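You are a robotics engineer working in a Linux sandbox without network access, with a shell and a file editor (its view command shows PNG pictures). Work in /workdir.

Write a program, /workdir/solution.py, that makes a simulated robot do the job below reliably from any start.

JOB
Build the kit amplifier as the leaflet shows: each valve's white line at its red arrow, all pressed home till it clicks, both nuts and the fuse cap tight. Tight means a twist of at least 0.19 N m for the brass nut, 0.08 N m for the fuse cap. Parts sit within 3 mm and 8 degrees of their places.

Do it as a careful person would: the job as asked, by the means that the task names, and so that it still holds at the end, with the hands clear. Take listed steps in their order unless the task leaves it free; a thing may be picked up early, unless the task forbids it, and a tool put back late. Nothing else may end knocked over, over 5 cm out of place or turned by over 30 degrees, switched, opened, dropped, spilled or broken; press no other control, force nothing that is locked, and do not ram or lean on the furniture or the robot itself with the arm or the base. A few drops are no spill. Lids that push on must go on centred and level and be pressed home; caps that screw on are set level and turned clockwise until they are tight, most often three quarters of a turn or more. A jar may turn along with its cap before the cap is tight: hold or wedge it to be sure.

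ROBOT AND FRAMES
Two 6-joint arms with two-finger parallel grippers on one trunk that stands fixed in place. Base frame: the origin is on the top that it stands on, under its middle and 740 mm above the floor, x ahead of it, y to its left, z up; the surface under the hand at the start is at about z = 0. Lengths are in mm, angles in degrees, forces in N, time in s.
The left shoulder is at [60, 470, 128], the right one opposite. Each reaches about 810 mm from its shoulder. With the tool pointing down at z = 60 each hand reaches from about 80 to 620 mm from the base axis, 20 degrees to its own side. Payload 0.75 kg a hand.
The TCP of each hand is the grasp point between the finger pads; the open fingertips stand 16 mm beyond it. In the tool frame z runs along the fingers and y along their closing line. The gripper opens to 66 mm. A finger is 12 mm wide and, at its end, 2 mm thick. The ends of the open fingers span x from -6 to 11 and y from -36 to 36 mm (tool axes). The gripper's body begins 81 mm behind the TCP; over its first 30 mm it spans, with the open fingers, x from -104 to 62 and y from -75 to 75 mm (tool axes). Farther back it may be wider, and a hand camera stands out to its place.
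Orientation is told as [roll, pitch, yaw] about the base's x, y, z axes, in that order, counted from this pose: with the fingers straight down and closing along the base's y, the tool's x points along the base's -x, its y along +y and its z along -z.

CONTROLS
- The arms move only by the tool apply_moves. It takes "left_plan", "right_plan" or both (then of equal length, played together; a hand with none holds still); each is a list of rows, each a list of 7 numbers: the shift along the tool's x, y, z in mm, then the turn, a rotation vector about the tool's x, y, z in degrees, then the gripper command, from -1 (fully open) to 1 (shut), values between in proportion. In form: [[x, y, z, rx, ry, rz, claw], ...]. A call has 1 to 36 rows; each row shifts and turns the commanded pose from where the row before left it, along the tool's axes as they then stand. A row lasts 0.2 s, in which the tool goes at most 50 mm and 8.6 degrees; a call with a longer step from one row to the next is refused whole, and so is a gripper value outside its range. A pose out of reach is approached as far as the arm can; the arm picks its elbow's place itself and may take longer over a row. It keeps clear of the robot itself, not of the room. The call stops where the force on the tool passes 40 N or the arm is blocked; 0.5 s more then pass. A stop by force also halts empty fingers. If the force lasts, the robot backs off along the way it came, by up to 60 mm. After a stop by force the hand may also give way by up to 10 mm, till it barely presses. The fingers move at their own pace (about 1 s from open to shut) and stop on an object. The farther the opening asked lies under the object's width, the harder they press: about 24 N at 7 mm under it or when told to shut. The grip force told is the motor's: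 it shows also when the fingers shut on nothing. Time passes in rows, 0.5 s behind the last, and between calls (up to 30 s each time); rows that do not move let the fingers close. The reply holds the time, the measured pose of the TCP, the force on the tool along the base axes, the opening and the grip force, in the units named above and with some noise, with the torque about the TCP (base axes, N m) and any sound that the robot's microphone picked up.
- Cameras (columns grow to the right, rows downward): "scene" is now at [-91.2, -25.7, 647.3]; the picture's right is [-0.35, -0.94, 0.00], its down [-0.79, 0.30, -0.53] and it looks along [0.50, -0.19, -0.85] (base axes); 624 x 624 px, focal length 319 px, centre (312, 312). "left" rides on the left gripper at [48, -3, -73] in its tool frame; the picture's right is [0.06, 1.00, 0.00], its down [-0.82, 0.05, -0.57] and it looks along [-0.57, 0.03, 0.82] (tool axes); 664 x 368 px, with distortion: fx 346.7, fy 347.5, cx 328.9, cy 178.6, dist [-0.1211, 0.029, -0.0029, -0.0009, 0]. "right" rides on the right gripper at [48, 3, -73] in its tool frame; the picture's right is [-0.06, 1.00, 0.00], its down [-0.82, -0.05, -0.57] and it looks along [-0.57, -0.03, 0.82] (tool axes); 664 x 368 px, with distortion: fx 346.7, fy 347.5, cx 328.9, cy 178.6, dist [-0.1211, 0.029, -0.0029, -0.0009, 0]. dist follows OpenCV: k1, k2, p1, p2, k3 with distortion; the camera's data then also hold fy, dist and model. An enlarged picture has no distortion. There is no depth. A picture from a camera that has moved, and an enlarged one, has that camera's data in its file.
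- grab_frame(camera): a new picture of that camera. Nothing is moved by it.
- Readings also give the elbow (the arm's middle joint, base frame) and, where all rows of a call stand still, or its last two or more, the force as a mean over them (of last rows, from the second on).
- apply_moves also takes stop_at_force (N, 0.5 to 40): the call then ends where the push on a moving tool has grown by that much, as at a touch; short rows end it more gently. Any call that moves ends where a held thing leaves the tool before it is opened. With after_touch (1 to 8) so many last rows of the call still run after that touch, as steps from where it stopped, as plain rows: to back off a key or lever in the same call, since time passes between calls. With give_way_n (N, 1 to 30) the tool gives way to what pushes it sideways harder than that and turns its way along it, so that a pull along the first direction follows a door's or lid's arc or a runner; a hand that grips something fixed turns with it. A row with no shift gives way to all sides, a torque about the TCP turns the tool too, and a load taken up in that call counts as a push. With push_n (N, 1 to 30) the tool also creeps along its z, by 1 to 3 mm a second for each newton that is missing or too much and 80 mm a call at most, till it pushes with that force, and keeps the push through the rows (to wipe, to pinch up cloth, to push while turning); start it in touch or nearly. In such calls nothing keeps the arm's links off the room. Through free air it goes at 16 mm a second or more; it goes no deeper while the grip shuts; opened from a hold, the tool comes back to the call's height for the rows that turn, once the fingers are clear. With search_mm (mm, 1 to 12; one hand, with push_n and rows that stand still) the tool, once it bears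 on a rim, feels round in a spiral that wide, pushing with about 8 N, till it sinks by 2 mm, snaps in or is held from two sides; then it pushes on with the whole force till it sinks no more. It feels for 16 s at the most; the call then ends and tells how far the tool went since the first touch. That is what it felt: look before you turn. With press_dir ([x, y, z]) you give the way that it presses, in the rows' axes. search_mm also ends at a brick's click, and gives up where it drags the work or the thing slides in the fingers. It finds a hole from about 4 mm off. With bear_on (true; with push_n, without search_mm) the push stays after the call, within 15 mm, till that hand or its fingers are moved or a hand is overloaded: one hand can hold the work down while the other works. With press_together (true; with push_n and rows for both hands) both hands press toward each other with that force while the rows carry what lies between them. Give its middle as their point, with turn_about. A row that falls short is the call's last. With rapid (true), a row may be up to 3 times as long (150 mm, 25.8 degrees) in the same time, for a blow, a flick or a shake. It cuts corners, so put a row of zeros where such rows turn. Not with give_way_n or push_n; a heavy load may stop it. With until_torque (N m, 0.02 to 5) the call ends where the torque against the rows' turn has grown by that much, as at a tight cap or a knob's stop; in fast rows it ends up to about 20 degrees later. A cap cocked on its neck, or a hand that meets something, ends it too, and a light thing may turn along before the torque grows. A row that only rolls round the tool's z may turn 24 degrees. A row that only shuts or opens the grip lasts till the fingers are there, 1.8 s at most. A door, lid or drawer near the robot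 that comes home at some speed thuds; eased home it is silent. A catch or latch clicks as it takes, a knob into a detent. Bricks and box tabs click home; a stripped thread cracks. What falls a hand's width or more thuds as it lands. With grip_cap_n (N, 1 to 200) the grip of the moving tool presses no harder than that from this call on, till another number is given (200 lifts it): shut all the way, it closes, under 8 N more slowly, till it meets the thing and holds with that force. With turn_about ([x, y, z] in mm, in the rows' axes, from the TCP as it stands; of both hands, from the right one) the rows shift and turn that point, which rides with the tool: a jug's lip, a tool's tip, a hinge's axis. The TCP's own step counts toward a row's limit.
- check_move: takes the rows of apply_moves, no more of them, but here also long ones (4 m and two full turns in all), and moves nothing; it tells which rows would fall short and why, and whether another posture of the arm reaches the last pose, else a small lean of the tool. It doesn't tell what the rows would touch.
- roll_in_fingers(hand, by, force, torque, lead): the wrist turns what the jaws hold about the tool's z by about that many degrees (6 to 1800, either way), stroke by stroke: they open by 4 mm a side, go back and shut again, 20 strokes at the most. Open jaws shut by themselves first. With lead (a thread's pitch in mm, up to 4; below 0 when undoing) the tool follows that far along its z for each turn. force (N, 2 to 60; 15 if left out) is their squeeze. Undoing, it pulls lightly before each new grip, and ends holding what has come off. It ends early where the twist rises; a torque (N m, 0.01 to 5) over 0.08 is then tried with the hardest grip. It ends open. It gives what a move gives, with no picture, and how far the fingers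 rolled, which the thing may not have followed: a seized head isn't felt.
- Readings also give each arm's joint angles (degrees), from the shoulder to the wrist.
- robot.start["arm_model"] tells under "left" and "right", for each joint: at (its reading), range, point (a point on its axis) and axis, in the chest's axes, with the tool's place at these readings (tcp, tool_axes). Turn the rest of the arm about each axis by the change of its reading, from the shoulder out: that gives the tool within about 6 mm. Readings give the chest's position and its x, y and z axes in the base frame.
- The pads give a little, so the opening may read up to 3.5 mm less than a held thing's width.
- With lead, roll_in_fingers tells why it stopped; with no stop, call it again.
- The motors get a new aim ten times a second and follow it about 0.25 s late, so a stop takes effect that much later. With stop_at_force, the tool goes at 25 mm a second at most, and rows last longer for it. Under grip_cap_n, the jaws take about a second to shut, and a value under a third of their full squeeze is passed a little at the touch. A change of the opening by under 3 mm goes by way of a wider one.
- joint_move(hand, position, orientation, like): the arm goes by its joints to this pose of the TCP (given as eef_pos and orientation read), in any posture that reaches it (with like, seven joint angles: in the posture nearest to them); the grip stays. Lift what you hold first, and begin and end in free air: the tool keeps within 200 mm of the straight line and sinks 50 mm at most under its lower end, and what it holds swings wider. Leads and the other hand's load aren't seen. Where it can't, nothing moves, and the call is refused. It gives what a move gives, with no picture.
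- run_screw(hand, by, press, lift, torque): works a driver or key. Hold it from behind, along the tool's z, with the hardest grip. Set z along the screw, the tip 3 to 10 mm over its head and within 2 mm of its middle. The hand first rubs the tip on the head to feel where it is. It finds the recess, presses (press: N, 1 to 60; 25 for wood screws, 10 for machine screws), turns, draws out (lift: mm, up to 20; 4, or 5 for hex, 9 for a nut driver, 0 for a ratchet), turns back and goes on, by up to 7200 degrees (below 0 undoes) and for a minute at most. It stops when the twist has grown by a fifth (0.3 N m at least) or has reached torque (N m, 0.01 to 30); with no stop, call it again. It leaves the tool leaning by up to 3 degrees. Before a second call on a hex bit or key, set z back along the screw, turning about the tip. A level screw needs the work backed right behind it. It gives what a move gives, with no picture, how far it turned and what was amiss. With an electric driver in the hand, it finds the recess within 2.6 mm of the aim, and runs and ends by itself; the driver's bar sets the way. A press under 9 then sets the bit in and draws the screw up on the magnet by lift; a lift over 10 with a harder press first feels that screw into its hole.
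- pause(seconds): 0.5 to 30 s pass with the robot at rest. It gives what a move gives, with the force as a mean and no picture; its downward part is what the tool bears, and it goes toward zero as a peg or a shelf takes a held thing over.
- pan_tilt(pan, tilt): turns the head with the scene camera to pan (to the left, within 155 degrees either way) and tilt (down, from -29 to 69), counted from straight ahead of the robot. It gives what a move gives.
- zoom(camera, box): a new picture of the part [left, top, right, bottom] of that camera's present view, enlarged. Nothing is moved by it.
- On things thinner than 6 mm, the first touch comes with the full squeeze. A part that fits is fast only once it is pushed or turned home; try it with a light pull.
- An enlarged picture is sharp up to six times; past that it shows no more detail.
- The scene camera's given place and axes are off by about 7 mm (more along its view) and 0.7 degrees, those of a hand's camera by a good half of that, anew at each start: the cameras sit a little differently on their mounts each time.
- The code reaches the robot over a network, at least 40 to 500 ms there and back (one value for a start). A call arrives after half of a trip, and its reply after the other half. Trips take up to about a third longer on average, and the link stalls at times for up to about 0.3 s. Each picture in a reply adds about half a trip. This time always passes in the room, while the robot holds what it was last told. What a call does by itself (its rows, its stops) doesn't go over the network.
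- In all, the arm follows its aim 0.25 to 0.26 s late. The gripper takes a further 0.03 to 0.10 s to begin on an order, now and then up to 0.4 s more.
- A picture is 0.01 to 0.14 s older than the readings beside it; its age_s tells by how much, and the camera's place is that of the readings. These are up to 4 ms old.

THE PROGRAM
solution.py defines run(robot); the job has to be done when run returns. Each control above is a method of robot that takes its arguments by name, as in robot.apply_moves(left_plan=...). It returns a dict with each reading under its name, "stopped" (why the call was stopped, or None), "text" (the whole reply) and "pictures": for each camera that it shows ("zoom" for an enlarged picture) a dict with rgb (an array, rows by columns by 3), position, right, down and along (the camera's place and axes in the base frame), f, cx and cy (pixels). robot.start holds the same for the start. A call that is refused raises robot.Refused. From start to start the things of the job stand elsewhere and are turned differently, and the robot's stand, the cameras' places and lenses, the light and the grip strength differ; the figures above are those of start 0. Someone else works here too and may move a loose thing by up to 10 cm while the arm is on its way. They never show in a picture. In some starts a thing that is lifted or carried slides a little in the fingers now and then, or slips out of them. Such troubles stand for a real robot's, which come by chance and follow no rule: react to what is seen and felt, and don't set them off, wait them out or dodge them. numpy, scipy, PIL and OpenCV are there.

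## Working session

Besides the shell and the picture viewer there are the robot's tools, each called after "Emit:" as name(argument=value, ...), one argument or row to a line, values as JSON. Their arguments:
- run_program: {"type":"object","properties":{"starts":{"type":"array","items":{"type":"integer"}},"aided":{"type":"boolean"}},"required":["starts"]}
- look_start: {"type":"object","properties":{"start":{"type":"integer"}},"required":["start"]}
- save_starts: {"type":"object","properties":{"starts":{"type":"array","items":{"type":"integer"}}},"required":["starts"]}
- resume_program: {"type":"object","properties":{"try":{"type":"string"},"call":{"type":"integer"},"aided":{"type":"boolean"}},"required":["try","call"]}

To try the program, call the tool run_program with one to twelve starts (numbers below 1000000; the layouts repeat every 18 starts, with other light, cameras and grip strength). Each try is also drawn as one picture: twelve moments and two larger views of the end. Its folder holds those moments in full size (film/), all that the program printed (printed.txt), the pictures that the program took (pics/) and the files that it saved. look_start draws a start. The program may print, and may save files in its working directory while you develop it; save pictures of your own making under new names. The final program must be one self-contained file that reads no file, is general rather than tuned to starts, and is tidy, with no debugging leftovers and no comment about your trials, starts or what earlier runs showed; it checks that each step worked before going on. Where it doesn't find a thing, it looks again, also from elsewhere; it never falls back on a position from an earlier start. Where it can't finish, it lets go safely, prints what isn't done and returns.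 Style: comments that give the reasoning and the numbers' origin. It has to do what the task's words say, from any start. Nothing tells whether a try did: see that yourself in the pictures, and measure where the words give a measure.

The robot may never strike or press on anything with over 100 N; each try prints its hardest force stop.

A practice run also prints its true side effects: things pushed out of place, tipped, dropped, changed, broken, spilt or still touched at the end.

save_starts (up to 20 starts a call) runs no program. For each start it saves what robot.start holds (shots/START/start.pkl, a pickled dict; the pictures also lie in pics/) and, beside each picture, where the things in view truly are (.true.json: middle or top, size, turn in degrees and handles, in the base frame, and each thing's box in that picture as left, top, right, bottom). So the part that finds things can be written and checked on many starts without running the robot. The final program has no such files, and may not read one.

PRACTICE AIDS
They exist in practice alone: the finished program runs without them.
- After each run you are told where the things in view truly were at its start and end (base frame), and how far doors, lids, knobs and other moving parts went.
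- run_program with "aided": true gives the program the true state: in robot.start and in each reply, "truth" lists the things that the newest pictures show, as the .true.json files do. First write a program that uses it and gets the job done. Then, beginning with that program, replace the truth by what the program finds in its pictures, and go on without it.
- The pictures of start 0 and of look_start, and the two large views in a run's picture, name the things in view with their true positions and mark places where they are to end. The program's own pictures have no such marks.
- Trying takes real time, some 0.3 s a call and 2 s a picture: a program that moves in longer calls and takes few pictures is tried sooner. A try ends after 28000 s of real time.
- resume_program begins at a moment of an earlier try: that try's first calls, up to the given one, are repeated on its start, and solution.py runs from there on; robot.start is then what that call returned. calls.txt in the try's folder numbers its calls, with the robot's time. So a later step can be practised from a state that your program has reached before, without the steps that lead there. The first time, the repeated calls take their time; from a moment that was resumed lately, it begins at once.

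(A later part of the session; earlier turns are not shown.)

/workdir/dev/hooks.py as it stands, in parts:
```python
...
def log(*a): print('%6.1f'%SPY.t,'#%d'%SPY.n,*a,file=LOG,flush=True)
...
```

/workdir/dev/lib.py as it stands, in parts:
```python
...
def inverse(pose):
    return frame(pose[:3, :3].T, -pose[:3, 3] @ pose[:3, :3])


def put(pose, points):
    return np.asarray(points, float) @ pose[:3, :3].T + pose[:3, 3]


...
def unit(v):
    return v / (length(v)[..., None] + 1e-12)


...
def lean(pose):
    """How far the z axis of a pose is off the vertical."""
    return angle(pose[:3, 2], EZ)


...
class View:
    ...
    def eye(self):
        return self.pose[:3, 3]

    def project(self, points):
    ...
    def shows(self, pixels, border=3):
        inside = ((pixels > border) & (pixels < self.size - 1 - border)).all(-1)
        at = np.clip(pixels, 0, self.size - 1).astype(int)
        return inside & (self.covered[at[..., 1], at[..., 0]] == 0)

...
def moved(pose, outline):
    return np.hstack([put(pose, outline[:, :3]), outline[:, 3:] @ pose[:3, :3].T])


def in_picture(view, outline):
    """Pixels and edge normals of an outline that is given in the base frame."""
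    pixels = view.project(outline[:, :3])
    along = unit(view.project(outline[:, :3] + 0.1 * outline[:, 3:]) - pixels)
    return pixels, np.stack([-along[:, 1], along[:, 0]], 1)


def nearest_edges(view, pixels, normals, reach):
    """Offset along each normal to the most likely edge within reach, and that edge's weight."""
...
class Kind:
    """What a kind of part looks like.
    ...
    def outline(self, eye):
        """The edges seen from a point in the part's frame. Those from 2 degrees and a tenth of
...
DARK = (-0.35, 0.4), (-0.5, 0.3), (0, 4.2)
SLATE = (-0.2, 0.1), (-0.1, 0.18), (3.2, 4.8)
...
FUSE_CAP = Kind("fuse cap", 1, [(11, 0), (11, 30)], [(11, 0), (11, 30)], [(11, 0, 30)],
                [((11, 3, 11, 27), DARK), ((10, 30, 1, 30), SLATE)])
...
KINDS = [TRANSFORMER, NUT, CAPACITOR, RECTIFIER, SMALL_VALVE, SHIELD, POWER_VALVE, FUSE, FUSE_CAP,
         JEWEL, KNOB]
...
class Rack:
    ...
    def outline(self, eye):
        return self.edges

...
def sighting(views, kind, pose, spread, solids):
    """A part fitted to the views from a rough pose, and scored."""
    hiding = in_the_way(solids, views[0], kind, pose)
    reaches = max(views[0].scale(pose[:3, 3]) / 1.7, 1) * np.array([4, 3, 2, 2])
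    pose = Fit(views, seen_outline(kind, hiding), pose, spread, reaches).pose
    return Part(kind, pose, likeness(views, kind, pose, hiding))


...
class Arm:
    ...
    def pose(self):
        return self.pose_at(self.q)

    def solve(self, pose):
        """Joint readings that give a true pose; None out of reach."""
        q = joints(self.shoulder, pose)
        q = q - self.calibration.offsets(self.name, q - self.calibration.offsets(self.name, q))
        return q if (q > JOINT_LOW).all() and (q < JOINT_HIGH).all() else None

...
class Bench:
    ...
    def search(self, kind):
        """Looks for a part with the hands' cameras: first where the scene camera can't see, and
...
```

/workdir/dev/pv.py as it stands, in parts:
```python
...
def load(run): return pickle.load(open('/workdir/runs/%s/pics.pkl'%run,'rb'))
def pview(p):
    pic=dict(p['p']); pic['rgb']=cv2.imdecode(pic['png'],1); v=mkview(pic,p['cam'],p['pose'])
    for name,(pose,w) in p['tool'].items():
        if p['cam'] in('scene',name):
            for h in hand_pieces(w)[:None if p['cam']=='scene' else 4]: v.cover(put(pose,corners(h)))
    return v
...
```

View /workdir/runs/025_start143/film.png

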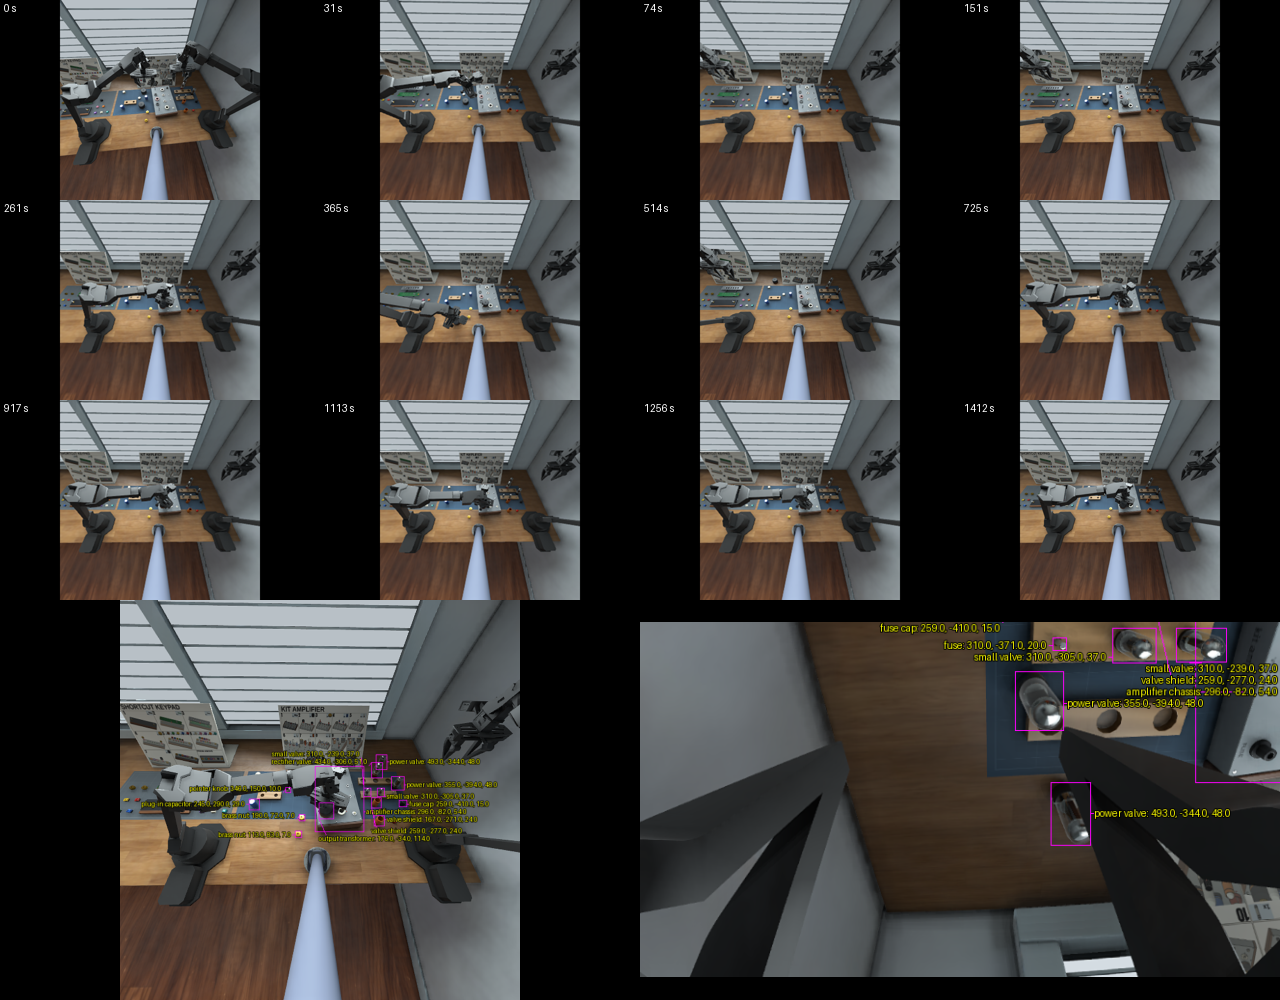

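View /workdir/tmp/v.png

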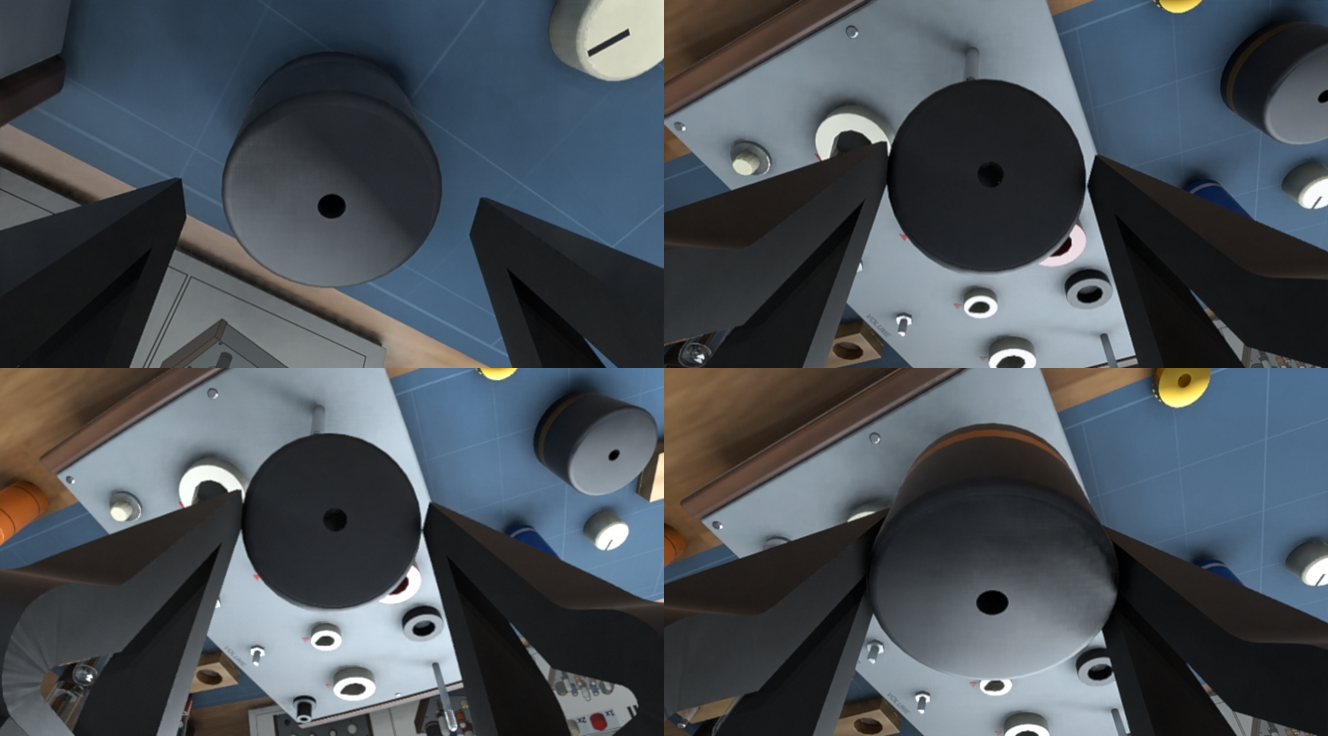

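```bash
cd /workdir; n=$(grep -n "PICK fuse cap" runs/025_start126/log.txt | head -1 | cut -d: -f1); tail -n +$n runs/025_start126/log.txt | grep -vE "chassis (left|right|scene) sup 0.[5-9]" | sed -E 's/ +/ /g' | cut -c1-170 | head -50; echo; n=$(grep -n "MOUNT fuse \[" runs/025_start137/log.txt | head -1 | cut -d: -f1); tail -n +$n runs/025_start137/log.txt | grep -vE "chassis (left|right|scene) sup 0.[5-9]|RECOVER|SURVEY" | sed -E 's/ +/ /g' | cut -c1-150 | head -70; grep missing runs/025_start137/log.txt | head -3
```

```text
1455.0 #872 PICK fuse cap right at [ 209.9 -537.7 15. ] lean 0 tilt 0 open 40.0 score 0.83
1467.3 #875 look locate 0.62 moved(tool) [-2.7 -1.4 0. ] turn 0.0 w 40.2 true-mine [ 0.3 1.8 -0.3] yaw -130 tilt 0 z [0.0, 30.0]
1476.5 #882 MOUNT fuse cap [115. -68.]
1488.4 #885 look check_hold 0.44 moved(tool) [-0.1 -0. 0.1] turn 0.8 w 20.8 true-mine [-0.6 0.4 0.3] yaw -129 tilt 1 z [95.0, 126.0]
1488.4 #885 hold [-3. -0.2 5.8 0.5 1.1 -0. ] true-mine [ 0.9 -1.7 5.9] yaw -129 tilt 1 z [95.0, 126.0]
1500.0 #894 dip(8) -4.4 miss [ 0.9 -0. ] [ 0.7 0.3 18.6 -0.8 0.4 -0.2] F [-2.0, -1.3, -1.1] [-0.08, 0.03, -0.05] w 20.8 
1506.1 #898 dip(4) -3.7 miss [-0.1 -0.3] [ 0.3 -1. 1.3 -0.9 -0.1 0.4] F [-4.7, -2.3, -1.3] [0.02, -0.03, 0.02] w 20.8 
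1507.5 #899 lower -2 [ 0.2 2.1 -0.6 0.2 0.1 -0.3] F [0.8, 2.2, 1.9] [0.02, 0.07, -0.09] w 20.8 
1509.3 #900 press 6 [ 0.3 2.8 -0.7 0.7 -0. -0.1] F [1.06, 0.56, 8.18] [-0.09, 0.17, -0.07] w 20.8 unsynced
1509.3 #900 inserted True ['snap', 'snap', 'snap'] tool lean 1
1512.9 #905 look confirm 0.27 moved(tool) [ 3.5 0.8 -0.2] turn 0.4 w 39.7 true-mine [ 2. 2.1 -0.1] yaw 180 tilt 18 z [60.0, 97.0]
1512.9 #905 TROUBLE the fuse cap is not at its place ['confirm', 'mount', 'dropping', 'deliver', 'advance']
1512.9 #905 RECOVER
1512.9 #905 SURVEY
1518.6 #916 missing [] racks 3 leaflets 2 fallen [] min score 0.50
1518.6 #916 PICK fuse cap left at [341.1 313.3 15. ] lean 0 tilt 0 open 40.0 score 0.50
1536.6 #918 look locate 0.36 moved(tool) [ 9.3 12.2 0. ] turn 0.0 w 40.6 no truth
1536.6 #919 TROUBLE the fuse cap is not where it was seen ['locate', 'pick', 'deliver', 'advance', 'build']
1536.6 #919 RECOVER
1536.6 #919 SURVEY
1545.5 #930 missing [] racks 3 leaflets 2 fallen [] min score 0.49
1545.5 #930 PICK fuse cap left at [341.1 313.3 15. ] lean 0 tilt 0 open 40.0 score 0.49
1566.8 #932 look locate 0.23 moved(tool) [9.7 0.3 0. ] turn 0.0 w 40.6 no truth
1566.8 #933 TROUBLE the fuse cap is not where it was seen ['locate', 'pick', 'deliver', 'advance', 'build']
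1566.8 #933 RECOVER
1566.8 #933 SURVEY
1577.7 #944 missing [] racks 3 leaflets 2 fallen [] min score 0.49
1577.7 #944 PICK fuse cap left at [341.1 313.3 15. ] lean 0 tilt 0 open 40.0 score 0.49
1601.7 #946 look locate 0.25 moved(tool) [ 9.1 -5.7 -0. ] turn 0.0 w 40.6 no truth
1601.7 #947 TROUBLE the fuse cap is not where it was seen ['locate', 'pick', 'deliver', 'advance', 'build']
1601.7 #947 RECOVER
1601.7 #947 SURVEY
1612.7 #958 missing [] racks 3 leaflets 2 fallen [] min score 0.49
1612.7 #958 PICK fuse cap left at [341.1 313.3 15. ] lean 0 tilt 0 open 40.0 score 0.49
1632.6 #960 look locate 0.30 moved(tool) [-15.3 3.2 -0. ] turn 0.0 w 40.6 no truth
1632.6 #961 TROUBLE the fuse cap is not where it was seen ['locate', 'pick', 'deliver', 'advance', 'build']
1632.6 #961 RECOVER
1632.6 #961 SURVEY
1640.3 #972 missing [] racks 3 leaflets 2 fallen [] min score 0.49
1640.3 #972 PICK fuse cap left at [341.1 313.3 15. ] lean 0 tilt 0 open 40.0 score 0.49
1658.4 #974 look locate 0.34 moved(tool) [14.1 5.9 -0. ] turn 0.0 w 40.6 no truth
1658.4 #975 TROUBLE the fuse cap is not where it was seen ['locate', 'pick', 'deliver', 'advance', 'build']
1658.4 #975 RECOVER
1658.4 #975 SURVEY
1665.2 #986 missing [] racks 3 leaflets 2 fallen [] min score 0.49
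1665.2 #986 PICK fuse cap left at [341.1 313.3 15. ] lean 0 tilt 0 open 40.0 score 0.49
1690.1 #988 look locate 0.24 moved(tool) [ 9.8 0. -0. ] turn 0.0 w 40.6 no truth
1690.1 #989 TROUBLE the fuse cap is not where it was seen ['locate', 'pick', 'deliver', 'advance', 'build']
1690.1 #989 RECOVER
1690.1 #989 SURVEY

1318.5 #779 MOUNT fuse [115. -68.]
1333.7 #786 dip(5) -0.8 miss [-0.1 0.4] [-1. -2.6 13.2 -0.3 0.2 0. ] F [1.6, 0.8, 1.4] [0.1, 0.06, 0.01] w 5.2 
1335.4 #787 nudge 3.7 [-1.7 -4.2 13. -0.3 0.3 0.2] F [-1.2, -1.2, 6.3] [-0.1, 0.19, 0.01] w 5.2 
1346.7 #795 dip(7) -4.9 miss [-0. -0.2] [-0.3 -0.9 9.1 0.4 0. 0. ] F [0.3, -0.3, 0.6] [0.02, 0.07, 0.03] w 5.2 
1349.0 #796 lower -2 [ 0.2 -1.1 -1.1 -0.1 0. 0.1] F [-0.8, -1.7, 1.3] [0.03, -0.06, -0.06] w 5.2 
1350.8 #797 press 6 [ 0. -1.6 -1.2 -0.4 0.1 0. ] F [-0.4, 0.18, 8.1] [-0.29, 0.11, -0.06] w 5.2 unsynced
1350.8 #797 inserted True ['snap', 'snap', 'snap'] tool lean 0
1354.5 #802 look confirm 0.55 moved(tool) [-0. -0.2 0. ] turn 0.2 w 24.0 true-mine [ 0.2 -0.1 0. ] yaw -28 tilt 0 z [54.0, 86.0]
1354.5 #802 mounted true-mine [ 0.1 0. -0. ] yaw -28 tilt 0 z [54.0, 86.0] likeness 0.54
1354.5 #802 PICK fuse cap left at [350.9 414.9 15. ] lean 0 tilt 12 open 40.0 score 0.48
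1365.7 #805 look locate 0.24 moved(tool) [-0.7 8.6 0.2] turn 0.0 w 39.7 no truth
1365.7 #806 TROUBLE the fuse cap is not where it was seen ['locate', 'pick', 'deliver', 'advance', 'build']
1373.4 #817 missing [] racks 3 leaflets 2 fallen [] min score 0.47
1373.4 #817 PICK fuse cap left at [350.9 414.9 15. ] lean 0 tilt 12 open 40.0 score 0.47
1391.0 #819 look locate 0.21 moved(tool) [-0.9 8.5 0.2] turn 0.0 w 39.7 no truth
1391.0 #820 TROUBLE the fuse cap is not where it was seen ['locate', 'pick', 'deliver', 'advance', 'build']
1398.5 #831 missing [] racks 3 leaflets 2 fallen [] min score 0.46
1398.5 #831 PICK fuse cap left at [351. 414.9 15. ] lean 0 tilt 12 open 40.0 score 0.46
1415.4 #833 look locate 0.27 moved(tool) [-6.8 5.1 1.4] turn 0.0 w 39.7 no truth
1415.4 #834 TROUBLE the fuse cap is not where it was seen ['locate', 'pick', 'deliver', 'advance', 'build']
1424.6 #845 missing [] racks 3 leaflets 2 fallen [] min score 0.47
1424.6 #845 PICK fuse cap left at [351. 414.8 15. ] lean 0 tilt 0 open 40.0 score 0.47
1444.3 #847 look locate 0.32 moved(tool) [ 8.7 -3.6 0. ] turn 0.0 w 39.7 no truth
1444.3 #848 TROUBLE the fuse cap is not where it was seen ['locate', 'pick', 'deliver', 'advance', 'build']
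1456.1 #859 missing [] racks 3 leaflets 2 fallen [] min score 0.47
1456.1 #859 PICK fuse cap left at [351. 414.8 15. ] lean 0 tilt 0 open 40.0 score 0.47
1465.1 #861 look locate 0.30 moved(tool) [10.1 6.5 0. ] turn 0.0 w 39.7 no truth
1465.1 #862 TROUBLE the fuse cap is not where it was seen ['locate', 'pick', 'deliver', 'advance', 'build']
1473.2 #873 missing [] racks 3 leaflets 2 fallen [] min score 0.43
1473.2 #873 PICK fuse cap left at [350. 412.8 15. ] lean 0 tilt 12 open 40.0 score 0.43
1492.6 #875 look locate 0.22 moved(tool) [ 8.4 -5.3 -1.7] turn 0.0 w 39.7 no truth
1492.6 #876 TROUBLE the fuse cap is not where it was seen ['locate', 'pick', 'deliver', 'advance', 'build']
1502.7 #887 missing [] racks 3 leaflets 2 fallen [] min score 0.43
1502.7 #887 PICK fuse cap left at [350. 412.8 15. ] lean 0 tilt 0 open 40.0 score 0.43
1514.5 #889 look locate 0.30 moved(tool) [ 2. -5.9 -0. ] turn 0.0 w 39.7 no truth
1514.5 #890 TROUBLE the fuse cap is not where it was seen ['locate', 'pick', 'deliver', 'advance', 'build']
1524.4 #901 missing [] racks 3 leaflets 2 fallen [] min score 0.46
1524.4 #901 PICK fuse cap left at [356.3 414.1 15. ] lean 0 tilt 12 open 40.0 score 0.46
1533.8 #903 look locate 0.26 moved(tool) [-0.5 10.1 0.1] turn 0.0 w 39.7 no truth
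1533.8 #904 TROUBLE the fuse cap is not where it was seen ['locate', 'pick', 'deliver', 'advance', 'build']
1540.9 #915 missing [] racks 3 leaflets 2 fallen [] min score 0.46
1540.9 #915 PICK fuse cap left at [348.9 412.6 15. ] lean 0 tilt 0 open 40.0 score 0.46
1558.0 #917 look locate 0.33 moved(tool) [ 4.6 9.2 -0. ] turn 0.0 w 39.7 no truth
1558.0 #918 TROUBLE the fuse cap is not where it was seen ['locate', 'pick', 'deliver', 'advance', 'build']
1565.0 #929 missing [] racks 3 leaflets 2 fallen [] min score 0.46
1565.0 #929 PICK fuse cap left at [348.8 412.6 15. ] lean 0 tilt 0 open 40.0 score 0.46
1585.0 #931 look locate 0.25 moved(tool) [13.6 2. 0. ] turn 0.0 w 39.7 no truth
1585.0 #932 TROUBLE the fuse cap is not where it was seen ['locate', 'pick', 'deliver', 'advance', 'build']
1594.2 #943 missing [] racks 3 leaflets 2 fallen [] min score 0.45
1594.2 #943 PICK fuse cap left at [348.7 412.5 15. ] lean 0 tilt 0 open 40.0 score 0.45
1612.5 #945 look locate 0.31 moved(tool) [-0.8 3.8 0. ] turn 0.0 w 39.7 no truth
1612.5 #946 TROUBLE the fuse cap is not where it was seen ['locate', 'pick', 'deliver', 'advance', 'build']
1621.8 #957 missing [] racks 3 leaflets 2 fallen [] min score 0.44
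1621.8 #957 PICK fuse cap left at [346. 416. 15.] lean 0 tilt 12 open 40.0 score 0.44
1631.0 #959 look locate 0.26 moved(tool) [-9.7 0.9 2.1] turn 0.0 w 39.7 no truth
1631.0 #960 TROUBLE the fuse cap is not where it was seen ['locate', 'pick', 'deliver', 'advance', 'build']
1638.9 #962 END transformer true-mine [ 1. 0.2 -0. ] yaw 41 tilt 0 z [50.0, 94.0]
1638.9 #962 END transformer true-mine [-0.3 0.7 0. ] yaw -135 tilt 0 z [50.0, 94.0]
1638.9 #962 END brass nut true-mine [ 1. 0.2 -0.3] yaw 47 tilt 0 z [94.0, 107.0]
1638.9 #962 END brass nut true-mine [-0.3 0.7 -0.3] yaw -1 tilt 0 z [94.0, 107.0]
1638.9 #962 END capacitor true-mine [-0.8 1.8 1.5] yaw 106 tilt 4 z [51.0, 111.0]
1638.9 #962 END capacitor true-mine [-0.4 0.5 1.5] yaw 23 tilt 1 z [52.0, 110.0]
1638.9 #962 END rectifier valve true-mine [-0.1 0.1 0.5] yaw 0 tilt 0 z [51.0, 153.0]
1638.9 #962 END small valve true-mine [0.6 0.6 1. ] yaw 2 tilt 0 z [51.0, 108.0]
1638.9 #962 END small valve true-mine [-0.5 0.5 1. ] yaw 0 tilt 0 z [51.0, 108.0]
1638.9 #962 END valve shield true-mine [-0.5 0.5 0. ] yaw 117 tilt 0 z [50.0, 98.0]
1638.9 #962 END valve shield true-mine [0.6 0.6 0. ] yaw 19 tilt 0 z [50.0, 98.0]
1638.9 #962 END power valve true-mine [0. 0.6 1. ] yaw -1 tilt 0 z [51.0, 146.0]
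1638.9 #962 END power valve true-mine [1.1 0.1 1. ] yaw 0 tilt 0 z [51.0, 146.0]
1638.9 #962 END fuse true-mine [ 0.1 0. -0. ] yaw -28 tilt 0 z [54.0, 86.0]
  66.6 #39    missing ['fuse cap'] racks 3 leaflets 2 fallen ['small valve'] min score 0.63
 741.2 #468    missing [] racks 3 leaflets 2 fallen ['small valve'] min score 0.48
1373.4 #817    missing [] racks 3 leaflets 2 fallen [] min score 0.47
```

```bash
cd /workdir; python3 dev/pv.py 025_start126 885 905 918 919; cp tmp/v.png tmp/v1.png; RAW=1 python3 dev/pv.py 025_start126 885 905; python3 -c "
import cv2,numpy as np
a=cv2.imread('/workdir/tmp/v1.png'); b=cv2.imread('/workdir/tmp/v.png'); cv2.imwrite('/workdir/tmp/v.png',np.vstack([a,b]))"
```

```text
(no output)
```

View /workdir/tmp/v.png

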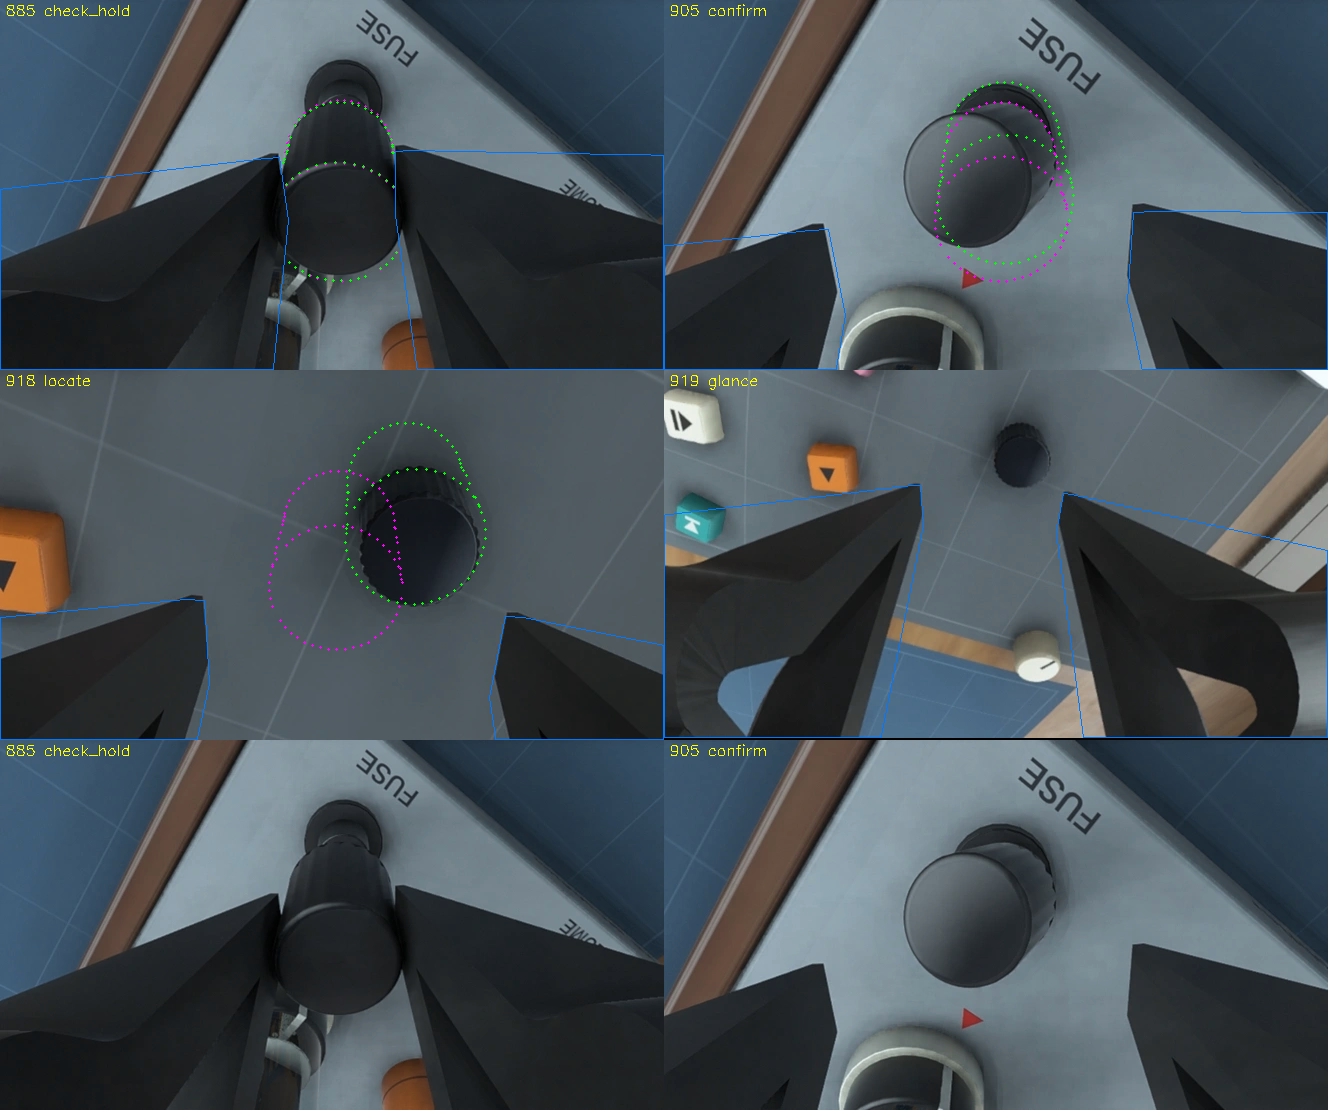

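```bash
cd /workdir; cat > tmp/h1.py <<'EOF'
import re,glob,sys,numpy as np
np.set_printoptions(precision=1,suppress=True)
num=lambda s:np.array([float(x) for x in re.findall(r'-?\d+\.?\d*',s)])
for f in sorted(glob.glob('/workdir/runs/%s_*/log.txt'%sys.argv[1])):
    kind=None; last=None
    for l in open(f):
        m=re.search(r'PICK (.*?) (left|right)',l)
        if m: kind=m.group(1)
        m=re.search(r'look check_hold (\S+) moved\(tool\) (\[.*?\]).*true-mine (\[.*?\]).*tilt (\d+)',l)
        if m: last=m
        m=re.search(r'#(\d+)\s+hold (\[.*?\]) true-mine (\[.*?\]).*tilt (\d+)',l)
        if m and last:
            d=num(m.group(2)); e=num(m.group(3))
            if np.linalg.norm(d[:3])>3.5 or np.linalg.norm(d[3:])>5 or np.linalg.norm(e)>5.5:
                print(f.split('/')[-2][4:],m.group(1),kind,'first',last.group(1),num(last.group(3)),'change',d,'after',e,'tilt',m.group(4))
EOF
python3 tmp/h1.py 025
```

```text
start126 636 small valve first 0.57 [-0.6 -1.2  0.7] change [ 3.   0.1 -2.3 -0.5 -0.9  0. ] after [-0.6 -1.2  0.7] tilt 2
start126 885 fuse cap first 0.44 [-0.6  0.4  0.3] change [-3.  -0.2  5.8  0.5  1.1 -0. ] after [ 0.9 -1.7  5.9] tilt 1
start127 74 transformer first 0.47 [-7.6 -1.  -3.1] change [ 1.8 -1.1  6.1  0.1 -9.7  0. ] after [-2.1  0.3  2.3] tilt 0
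start133 50 transformer first 0.51 [-0.1 -0.2  1.7] change [ 2.  -0.1 -3.3 -0.  -1.4 -0. ] after [-0.4 -1.2 -1.7] tilt 0
start133 76 transformer first 0.59 [ 2.1 -3.3  3.3] change [ 3.6  0.  -3.3 -0.  -0.5  0. ] after [0.9 0.3 0.9] tilt 1
start133 591 rectifier valve first 0.48 [-2.4 -9.6  1. ] change [ 3.   0.1  0.4  0.2 -8.6  0. ] after [ 0.3 -1.1  0.4] tilt 8
start135 973 fuse cap first 0.54 [-0.3 -0.7 -0.3] change [-3.  -0.9  5.5 -0.  -0.  -0. ] after [-1.8 -0.4  5.6] tilt 0
start135 1115 pointer knob first 0.71 [ -3.8  61.6 -21.5] change [ 0.5 -0.1 -0.  -0.8 -0.1  1.7] after [ -3.8  61.5 -21.8] tilt 0
start137 477 capacitor first 0.53 [-0.6  2.8  1.9] change [-2.  -0.2 -0.   0.3 -5.2  0. ] after [0.  1.9 1.9] tilt 6
start139 97 transformer first 0.69 [ 2.6 -4.  -2.8] change [0.6 0.1 0.1 0.1 0.2 0. ] after [ 2.6 -4.  -2.8] tilt 80
start139 1202 pointer knob first 0.61 [  0.5  59.7 -22.1] change [ 0.3 -0.1  0.1 -1.1  0.6 -3.7] after [  0.1  60.  -21.7] tilt 0
start140 52 transformer first 0.45 [ 0.3  0.3 -5. ] change [ 0.3  0.   4.9  0.   2.2 -0. ] after [ 0.3  0.5 -0.1] tilt 3
start141 90 transformer first 0.55 [ 0.9 -0.7  2.6] change [ 3.4 -0.5 -3.6 -0.4 -1.7 -0. ] after [-0.9  2.8  0.2] tilt 1
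start141 566 rectifier valve first 0.46 [2.2 3.1 0.8] change [-0.3  1.1  3.5  3.6 -0.3 -0. ] after [2.  2.2 3.9] tilt 88
start141 1161 pointer knob first 0.57 [-0.3  1.   0.6] change [-0.3  0.1 -0.3 -0.7  1.4 -5.6] after [0.3 0.9 0.4] tilt 0
start141 1191 pointer knob first 0.67 [  3.7  59.4 -25.9] change [-0.1  0.1 -0.1  0.1  1.3 -3.1] after [  3.9  60.  -25.9] tilt 0
start142 686 valve shield first 0.34 [0.5 0.5 0.3] change [-2.2  0.6  3.   0.4  0.4 -0. ] after [-0.5  0.2  2.9] tilt 1
start143 53 transformer first 0.28 [  5.4  -3.3 -19.6] change [-0.  -1.4 -2.8  0.1 -8.9  0. ] after [  9.4  -4.8 -22.5] tilt 41
start143 105 transformer first 0.46 [-1.9 -0.5  7.6] change [ 1.1 -0.1  0.   0.  -0.4 -0. ] after [-1.9 -0.5  7.6] tilt 4
start143 115 transformer first 0.44 [-2.8  0.   9.2] change [-0.5  0.1  0.   0.  -0.   0. ] after [-2.8  0.   9.2] tilt 4
start143 129 transformer first 0.44 [ 1.9  0.3 10.5] change [ 0.2 -0.   0.  -0.1 -0.5 -0. ] after [ 1.9  0.3 10.5] tilt 4
start143 166 transformer first 0.45 [-2.6 -0.4 12.6] change [ 0.4 -0.   0.1 -0.2 -0.7 -0. ] after [-2.6 -0.4 12.6] tilt 4
start143 179 transformer first 0.45 [-2.  -0.2 12.5] change [ 0.4 -0.   0.  -0.1 -0.6 -0. ] after [-2.8  0.1 12.5] tilt 3
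start143 194 transformer first 0.41 [-1.7 -1.8 12.2] change [-0.3  0.  -0.   0.1  0.5  0. ] after [-0.7 -3.4 12.2] tilt 5
start143 231 transformer first 0.41 [-1.5 -0.1 13.3] change [ 3.   0.6 -0.1 -0.  -3.  -0. ] after [-1.4 -0.8 13.2] tilt 4
start143 246 transformer first 0.44 [-1.7  2.7 15.8] change [ 2.2 -0.9  0.1  0.1 -5.9  0. ] after [-0.2  1.  16.2] tilt 4
start143 262 transformer first 0.43 [ 6.   5.2 16.7] change [ 2.5 -2.5  0.4  0.1  0.4  0. ] after [ 6.4 -1.2 16.6] tilt 2
start143 290 transformer first 0.47 [ 2.2 -2.  -0.8] change [-1.6 -0.7  3.1  0.5 -6.   0. ] after [0.4 0.9 2.2] tilt 1
start143 307 transformer first 0.44 [-3.2  2.8 12.3] change [ 0.1  0.  -0.  -0.2  0.  -0. ] after [-0.8  1.8 12.1] tilt 4
start143 320 transformer first 0.44 [-3.3  3.4 12.8] change [ 0.2  0.  -0.  -0.2  0.  -0. ] after [-1.   2.4 13.6] tilt 4
start143 337 transformer first 0.43 [-2.7  3.3 15.6] change [ 0.1  0.  -0.  -0.2  0.2  0. ] after [-0.   3.3 15.4] tilt 4
start143 374 transformer first 0.39 [-5.7  7.8 18.6] change [  6.4   0.2   4.7   0.  -53.9   0. ] after [-7.7  8.6 18.2] tilt 5
start143 377 transformer first 0.39 [ 1.8  0.1 16.7] change [-0.8 -0.3  5.3  0.1 31.2 -0. ] after [-4.6 -9.7 15.8] tilt 49
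start143 431 transformer first 0.36 [-2.   1.5 13.8] change [ 0.2  0.  -0.   0.1  0.3 -0. ] after [-2.   1.5 13.8] tilt 5
start143 447 transformer first 0.36 [-2.1  0.9 14.4] change [-0.6  0.  -0.  -0.   0.4  0. ] after [-2.1  0.9 14.4] tilt 3
start143 463 transformer first 0.36 [-1.1  2.8 15.8] change [-0.1  0.  -0.  -0.   0.3  0. ] after [-1.1  2.8 15.8] tilt 6
start143 503 transformer first 0.47 [-1.9  4.   9.3] change [-0.3  0.  -0.1 -0.2 -0.3  0. ] after [-1.9  4.   9.3] tilt 6
start143 517 transformer first 0.42 [-4.1  3.5 13. ] change [-0.   0.  -0.   0.  -0.1 -0. ] after [-3.6  4.1 13. ] tilt 6
start143 532 transformer first 0.41 [ 9.3 -0.6 15.5] change [ 0.2  0.   0.  -0.1 -0.7 -0. ] after [ 9.3 -0.6 15.5] tilt 6
```

```bash
cd /workdir; cat > tmp/k11.py <<'EOF'
import sys,glob; sys.path[:0]=['/workdir/dev']
from pv import *
S=[]
for f in sorted(glob.glob('/workdir/runs/02[2345]_*/pics.pkl')):
    for p in load(f.split('/')[-2]):
        if 'seen' in p and KINDS[p['kind']] is FUSE_CAP: p['run']=f.split('/')[-2]; S.append(p)
pickle.dump(S,open('/workdir/tmp/caplooks.pkl','wb'))
true=[p for p in S if p['tag'] in('locate','tighten') and p['score']>0.5]
false=[p for p in S if p['tag']=='locate' and p['run'] in('025_start126','025_start137') and p['score']<0.45]
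print(len(true),len(false))
true=true[::2]; V=[pview(p) for p in true]; VF=[pview(p) for p in false]
def mk(r0,r1,h,ch):
    return Kind("fuse cap",1,[(r0,0),(r0,h-ch),(r1,h)] if ch else [(r0,0),(r1,h)],[(r0,0),(r1,h)],[(min(r0,r1),0,h)],[((r0,3,r0,27),DARK),((9.5,h,1,h),SLATE)])
for a in [(11,11,30,0),(11,10.5,30,0),(10.5,10.5,30,0),(11,10,30,1),(11,10.5,30,1),(10.7,10.2,30,1),(10.7,10.5,30,0.5),(11,10.5,29.5,1),(10.5,10,30,1),(11.3,10.5,30,1)]:
    k=mk(*a); s=[sighting([v],k,p['seen'],p['spread'],[]).score for p,v in zip(true,V)]
    f=[sighting([v],k,p['seen'],p['spread'],[]).score for p,v in zip(false,VF)]
    print(a,'%.3f %.2f'%(np.mean(s),min(s)),'false %.2f'%max(f))
EOF
python3 tmp/k11.py
```

```text
105 23
(11, 11, 30, 0) 0.628 0.54 false 0.40
(11, 10.5, 30, 0) 0.697 0.62 false 0.42
(10.5, 10.5, 30, 0) 0.701 0.59 false 0.44
(11, 10, 30, 1) 0.673 0.60 false 0.44
(11, 10.5, 30, 1) 0.689 0.61 false 0.44
(10.7, 10.2, 30, 1) 0.699 0.62 false 0.46
(10.7, 10.5, 30, 0.5) 0.699 0.62 false 0.45
(11, 10.5, 29.5, 1) 0.695 0.62 false 0.45
(10.5, 10, 30, 1) 0.690 0.58 false 0.48
(11.3, 10.5, 30, 1) 0.652 0.60 false 0.44
```

```bash
cd /workdir; cat > tmp/k12.py <<'EOF'
import sys,glob,collections; sys.path[:0]=['/workdir/dev']
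from pv import *
# signed residual (mm, outward positive) of each ring and of the sides, in looks at parts standing on the table or held
S=collections.defaultdict(list)
for f in sorted(glob.glob('/workdir/runs/025_*/pics.pkl')):
    for p in load(f.split('/')[-2]):
        if 'seen' in p and p['tag'] in('locate','confirm') and p['score']>0.5 and lean(p['seen'])<5: S[p['kind']].append(p)
for k in sorted(S):
    kind=KINDS[k]; R=collections.defaultdict(list)
    for p in S[k][:24]:
        v=pview(p); pose=p['seen']; o=kind.outline(put(inverse(pose),v.eye)); pl=moved(pose,o); px,nr=in_picture(v,pl); keep=v.shows(px)
        o,pl,px,nr=o[keep],pl[keep],px[keep],nr[keep]
        off,w=nearest_edges(v,px,nr,6)
        out=unit(o[:,:3]*(1,1,0))@pose[:3,:3].T
        dr=((v.project(pl[:,:3]+0.1*out)-px)*nr).sum(1)/0.1; dz=((v.project(pl[:,:3]+0.1*pose[:3,2])-px)*nr).sum(1)/0.1
        for row,a,b,c,d in zip(o,off,w,dr,dz):
            key='side' if abs(row[5])>0.3 else (round(np.hypot(*row[:2]),1),round(row[2],1))
            R[key].append((a,b,c,d))
    print(kind.name,len(S[k]))
    for key,r in R.items():
        a,w,dr,dz=np.array(r).T
        if len(a)<30: continue
        A=np.c_[dr,dz]; x=np.zeros(2)
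        for _ in range(10):
            ww=w/(1+((a-A@x)/1.5)**2)**2; x=np.linalg.solve(A.T@(ww[:,None]*A)+np.eye(2)*3,A.T@(ww*a))
        print('   ',key,'n',len(a),'weight %.2f'%w.mean(),'dr %.2f dz %.2f'%tuple(x))
EOF
python3 tmp/k12.py | sed 's/np.float64//g'
```

```text
transformer 37
    ((27.5), (0.0)) n 776 weight 0.89 dr 0.07 dz 0.72
    ((27.5), (7.8)) n 848 weight 0.87 dr 0.15 dz 0.36
    ((27.5), (14.0)) n 899 weight 0.82 dr 0.13 dz 0.21
    ((26.5), (43.0)) n 2530 weight 0.82 dr 0.29 dz -0.05
    ((3.3), (44.0)) n 311 weight 0.97 dr 0.12 dz 0.26
    ((27.5), (41.5)) n 1495 weight 0.98 dr -0.01 dz 0.29
    side n 540 weight 0.90 dr 0.07 dz 0.06
    ((25.5), (44.0)) n 262 weight 0.94 dr 0.55 dz -0.48
brass nut 39
    ((12.5), (4.0)) n 609 weight 0.88 dr 0.08 dz 0.12
    ((12.5), (13.0)) n 1253 weight 0.96 dr 0.21 dz 0.63
    ((3.0), (13.0)) n 301 weight 0.96 dr 0.29 dz 0.73
    side n 94 weight 0.97 dr 0.06 dz -0.00
capacitor 45
    ((14.0), (8.0)) n 544 weight 0.96 dr -0.00 dz 0.29
    ((14.0), (13.2)) n 524 weight 0.98 dr 0.10 dz 0.12
    ((14.0), (16.4)) n 526 weight 0.94 dr 0.04 dz 0.07
    ((14.0), (58.0)) n 1049 weight 0.91 dr -0.11 dz -0.33
    ((11.5), (58.0)) n 862 weight 0.97 dr 0.02 dz 0.26
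    side n 557 weight 0.93 dr -0.04 dz -0.00
rectifier valve 21
    ((16.0), (10.0)) n 312 weight 0.87 dr -0.02 dz 0.56
    ((16.0), (28.5)) n 628 weight 0.81 dr -0.11 dz -0.92
    ((11.6), (38.0)) n 390 weight 0.94 dr -0.21 dz 0.35
    ((11.6), (81.5)) n 334 weight 0.92 dr -0.18 dz -0.15
    ((11.0), (92.5)) n 341 weight 0.94 dr 0.04 dz -0.19
    ((18.3), (63.0)) n 527 weight 0.87 dr 0.16 dz 1.25
    ((12.7), (94.0)) n 376 weight 0.86 dr -0.32 dz 0.78
    ((9.8), (96.0)) n 135 weight 0.94 dr -0.23 dz 0.10
    side n 312 weight 0.94 dr 0.09 dz -0.16
small valve 37
    ((10.3), (7.0)) n 480 weight 0.94 dr 0.15 dz 1.61
    ((10.2), (12.0)) n 602 weight 0.96 dr 0.19 dz 1.05
    ((8.4), (18.0)) n 440 weight 0.96 dr 0.11 dz 0.61
    ((8.4), (44.7)) n 384 weight 0.98 dr -0.02 dz 0.14
    ((8.2), (46.8)) n 370 weight 0.96 dr 0.06 dz -0.03
    ((10.4), (49.0)) n 444 weight 0.94 dr -0.10 dz 0.21
    ((7.4), (50.5)) n 232 weight 0.94 dr -0.14 dz 0.04
    side n 344 weight 0.86 dr 0.08 dz 0.02
valve shield 35
    ((14.1), (0.0)) n 630 weight 0.89 dr -0.10 dz 1.21
    ((14.1), (10.5)) n 630 weight 0.90 dr 0.08 dz 0.72
    ((14.1), (37.7)) n 632 weight 0.91 dr 0.11 dz 0.28
    ((14.1), (48.0)) n 1328 weight 0.99 dr -0.05 dz -0.11
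    ((12.0), (48.0)) n 1129 weight 1.00 dr -0.18 dz -0.11
    side n 412 weight 0.98 dr -0.01 dz -0.00
power valve 41
    ((16.0), (10.0)) n 448 weight 0.81 dr -0.09 dz 0.09
    ((16.0), (28.3)) n 666 weight 0.91 dr -0.09 dz -0.95
    ((11.9), (37.0)) n 447 weight 0.92 dr -0.08 dz 0.20
    ((11.9), (76.3)) n 418 weight 0.92 dr -0.10 dz -0.55
    ((11.2), (85.5)) n 400 weight 0.91 dr 0.23 dz -0.72
    ((14.6), (83.0)) n 209 weight 0.99 dr -0.21 dz 0.28
    ((12.5), (90.0)) n 272 weight 0.96 dr -0.04 dz 0.05
    side n 462 weight 0.94 dr 0.02 dz -0.22
fuse 20
    ((3.1), (26.3)) n 200 weight 0.93 dr -0.00 dz 0.86
    ((3.1), (32.0)) n 300 weight 0.97 dr -0.12 dz -0.24
    ((3.1), (5.5)) n 196 weight 0.68 dr -0.01 dz 0.32
    ((3.1), (0.0)) n 180 weight 0.37 dr -0.05 dz 0.19
    side n 318 weight 0.87 dr -0.10 dz 0.00
fuse cap 15
    ((11.0), (0.0)) n 334 weight 0.87 dr -0.06 dz -0.22
    ((11.0), (30.0)) n 696 weight 0.88 dr -0.12 dz -0.06
    side n 170 weight 0.90 dr -0.16 dz 0.00
lamp lens 15
    ((9.0), (0.0)) n 283 weight 0.96 dr 0.09 dz -0.03
    ((9.0), (11.0)) n 550 weight 0.97 dr 0.05 dz 0.27
    side n 101 weight 1.00 dr -0.03 dz 0.00
pointer knob 46
    ((14.0), (0.0)) n 727 weight 0.98 dr 0.14 dz -0.22
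    ((12.5), (17.7)) n 1236 weight 0.89 dr -0.01 dz 0.19
    ((13.3), (16.5)) n 715 weight 1.00 dr 0.20 dz -0.33
    side n 195 weight 1.00 dr 0.20 dz 0.01
```

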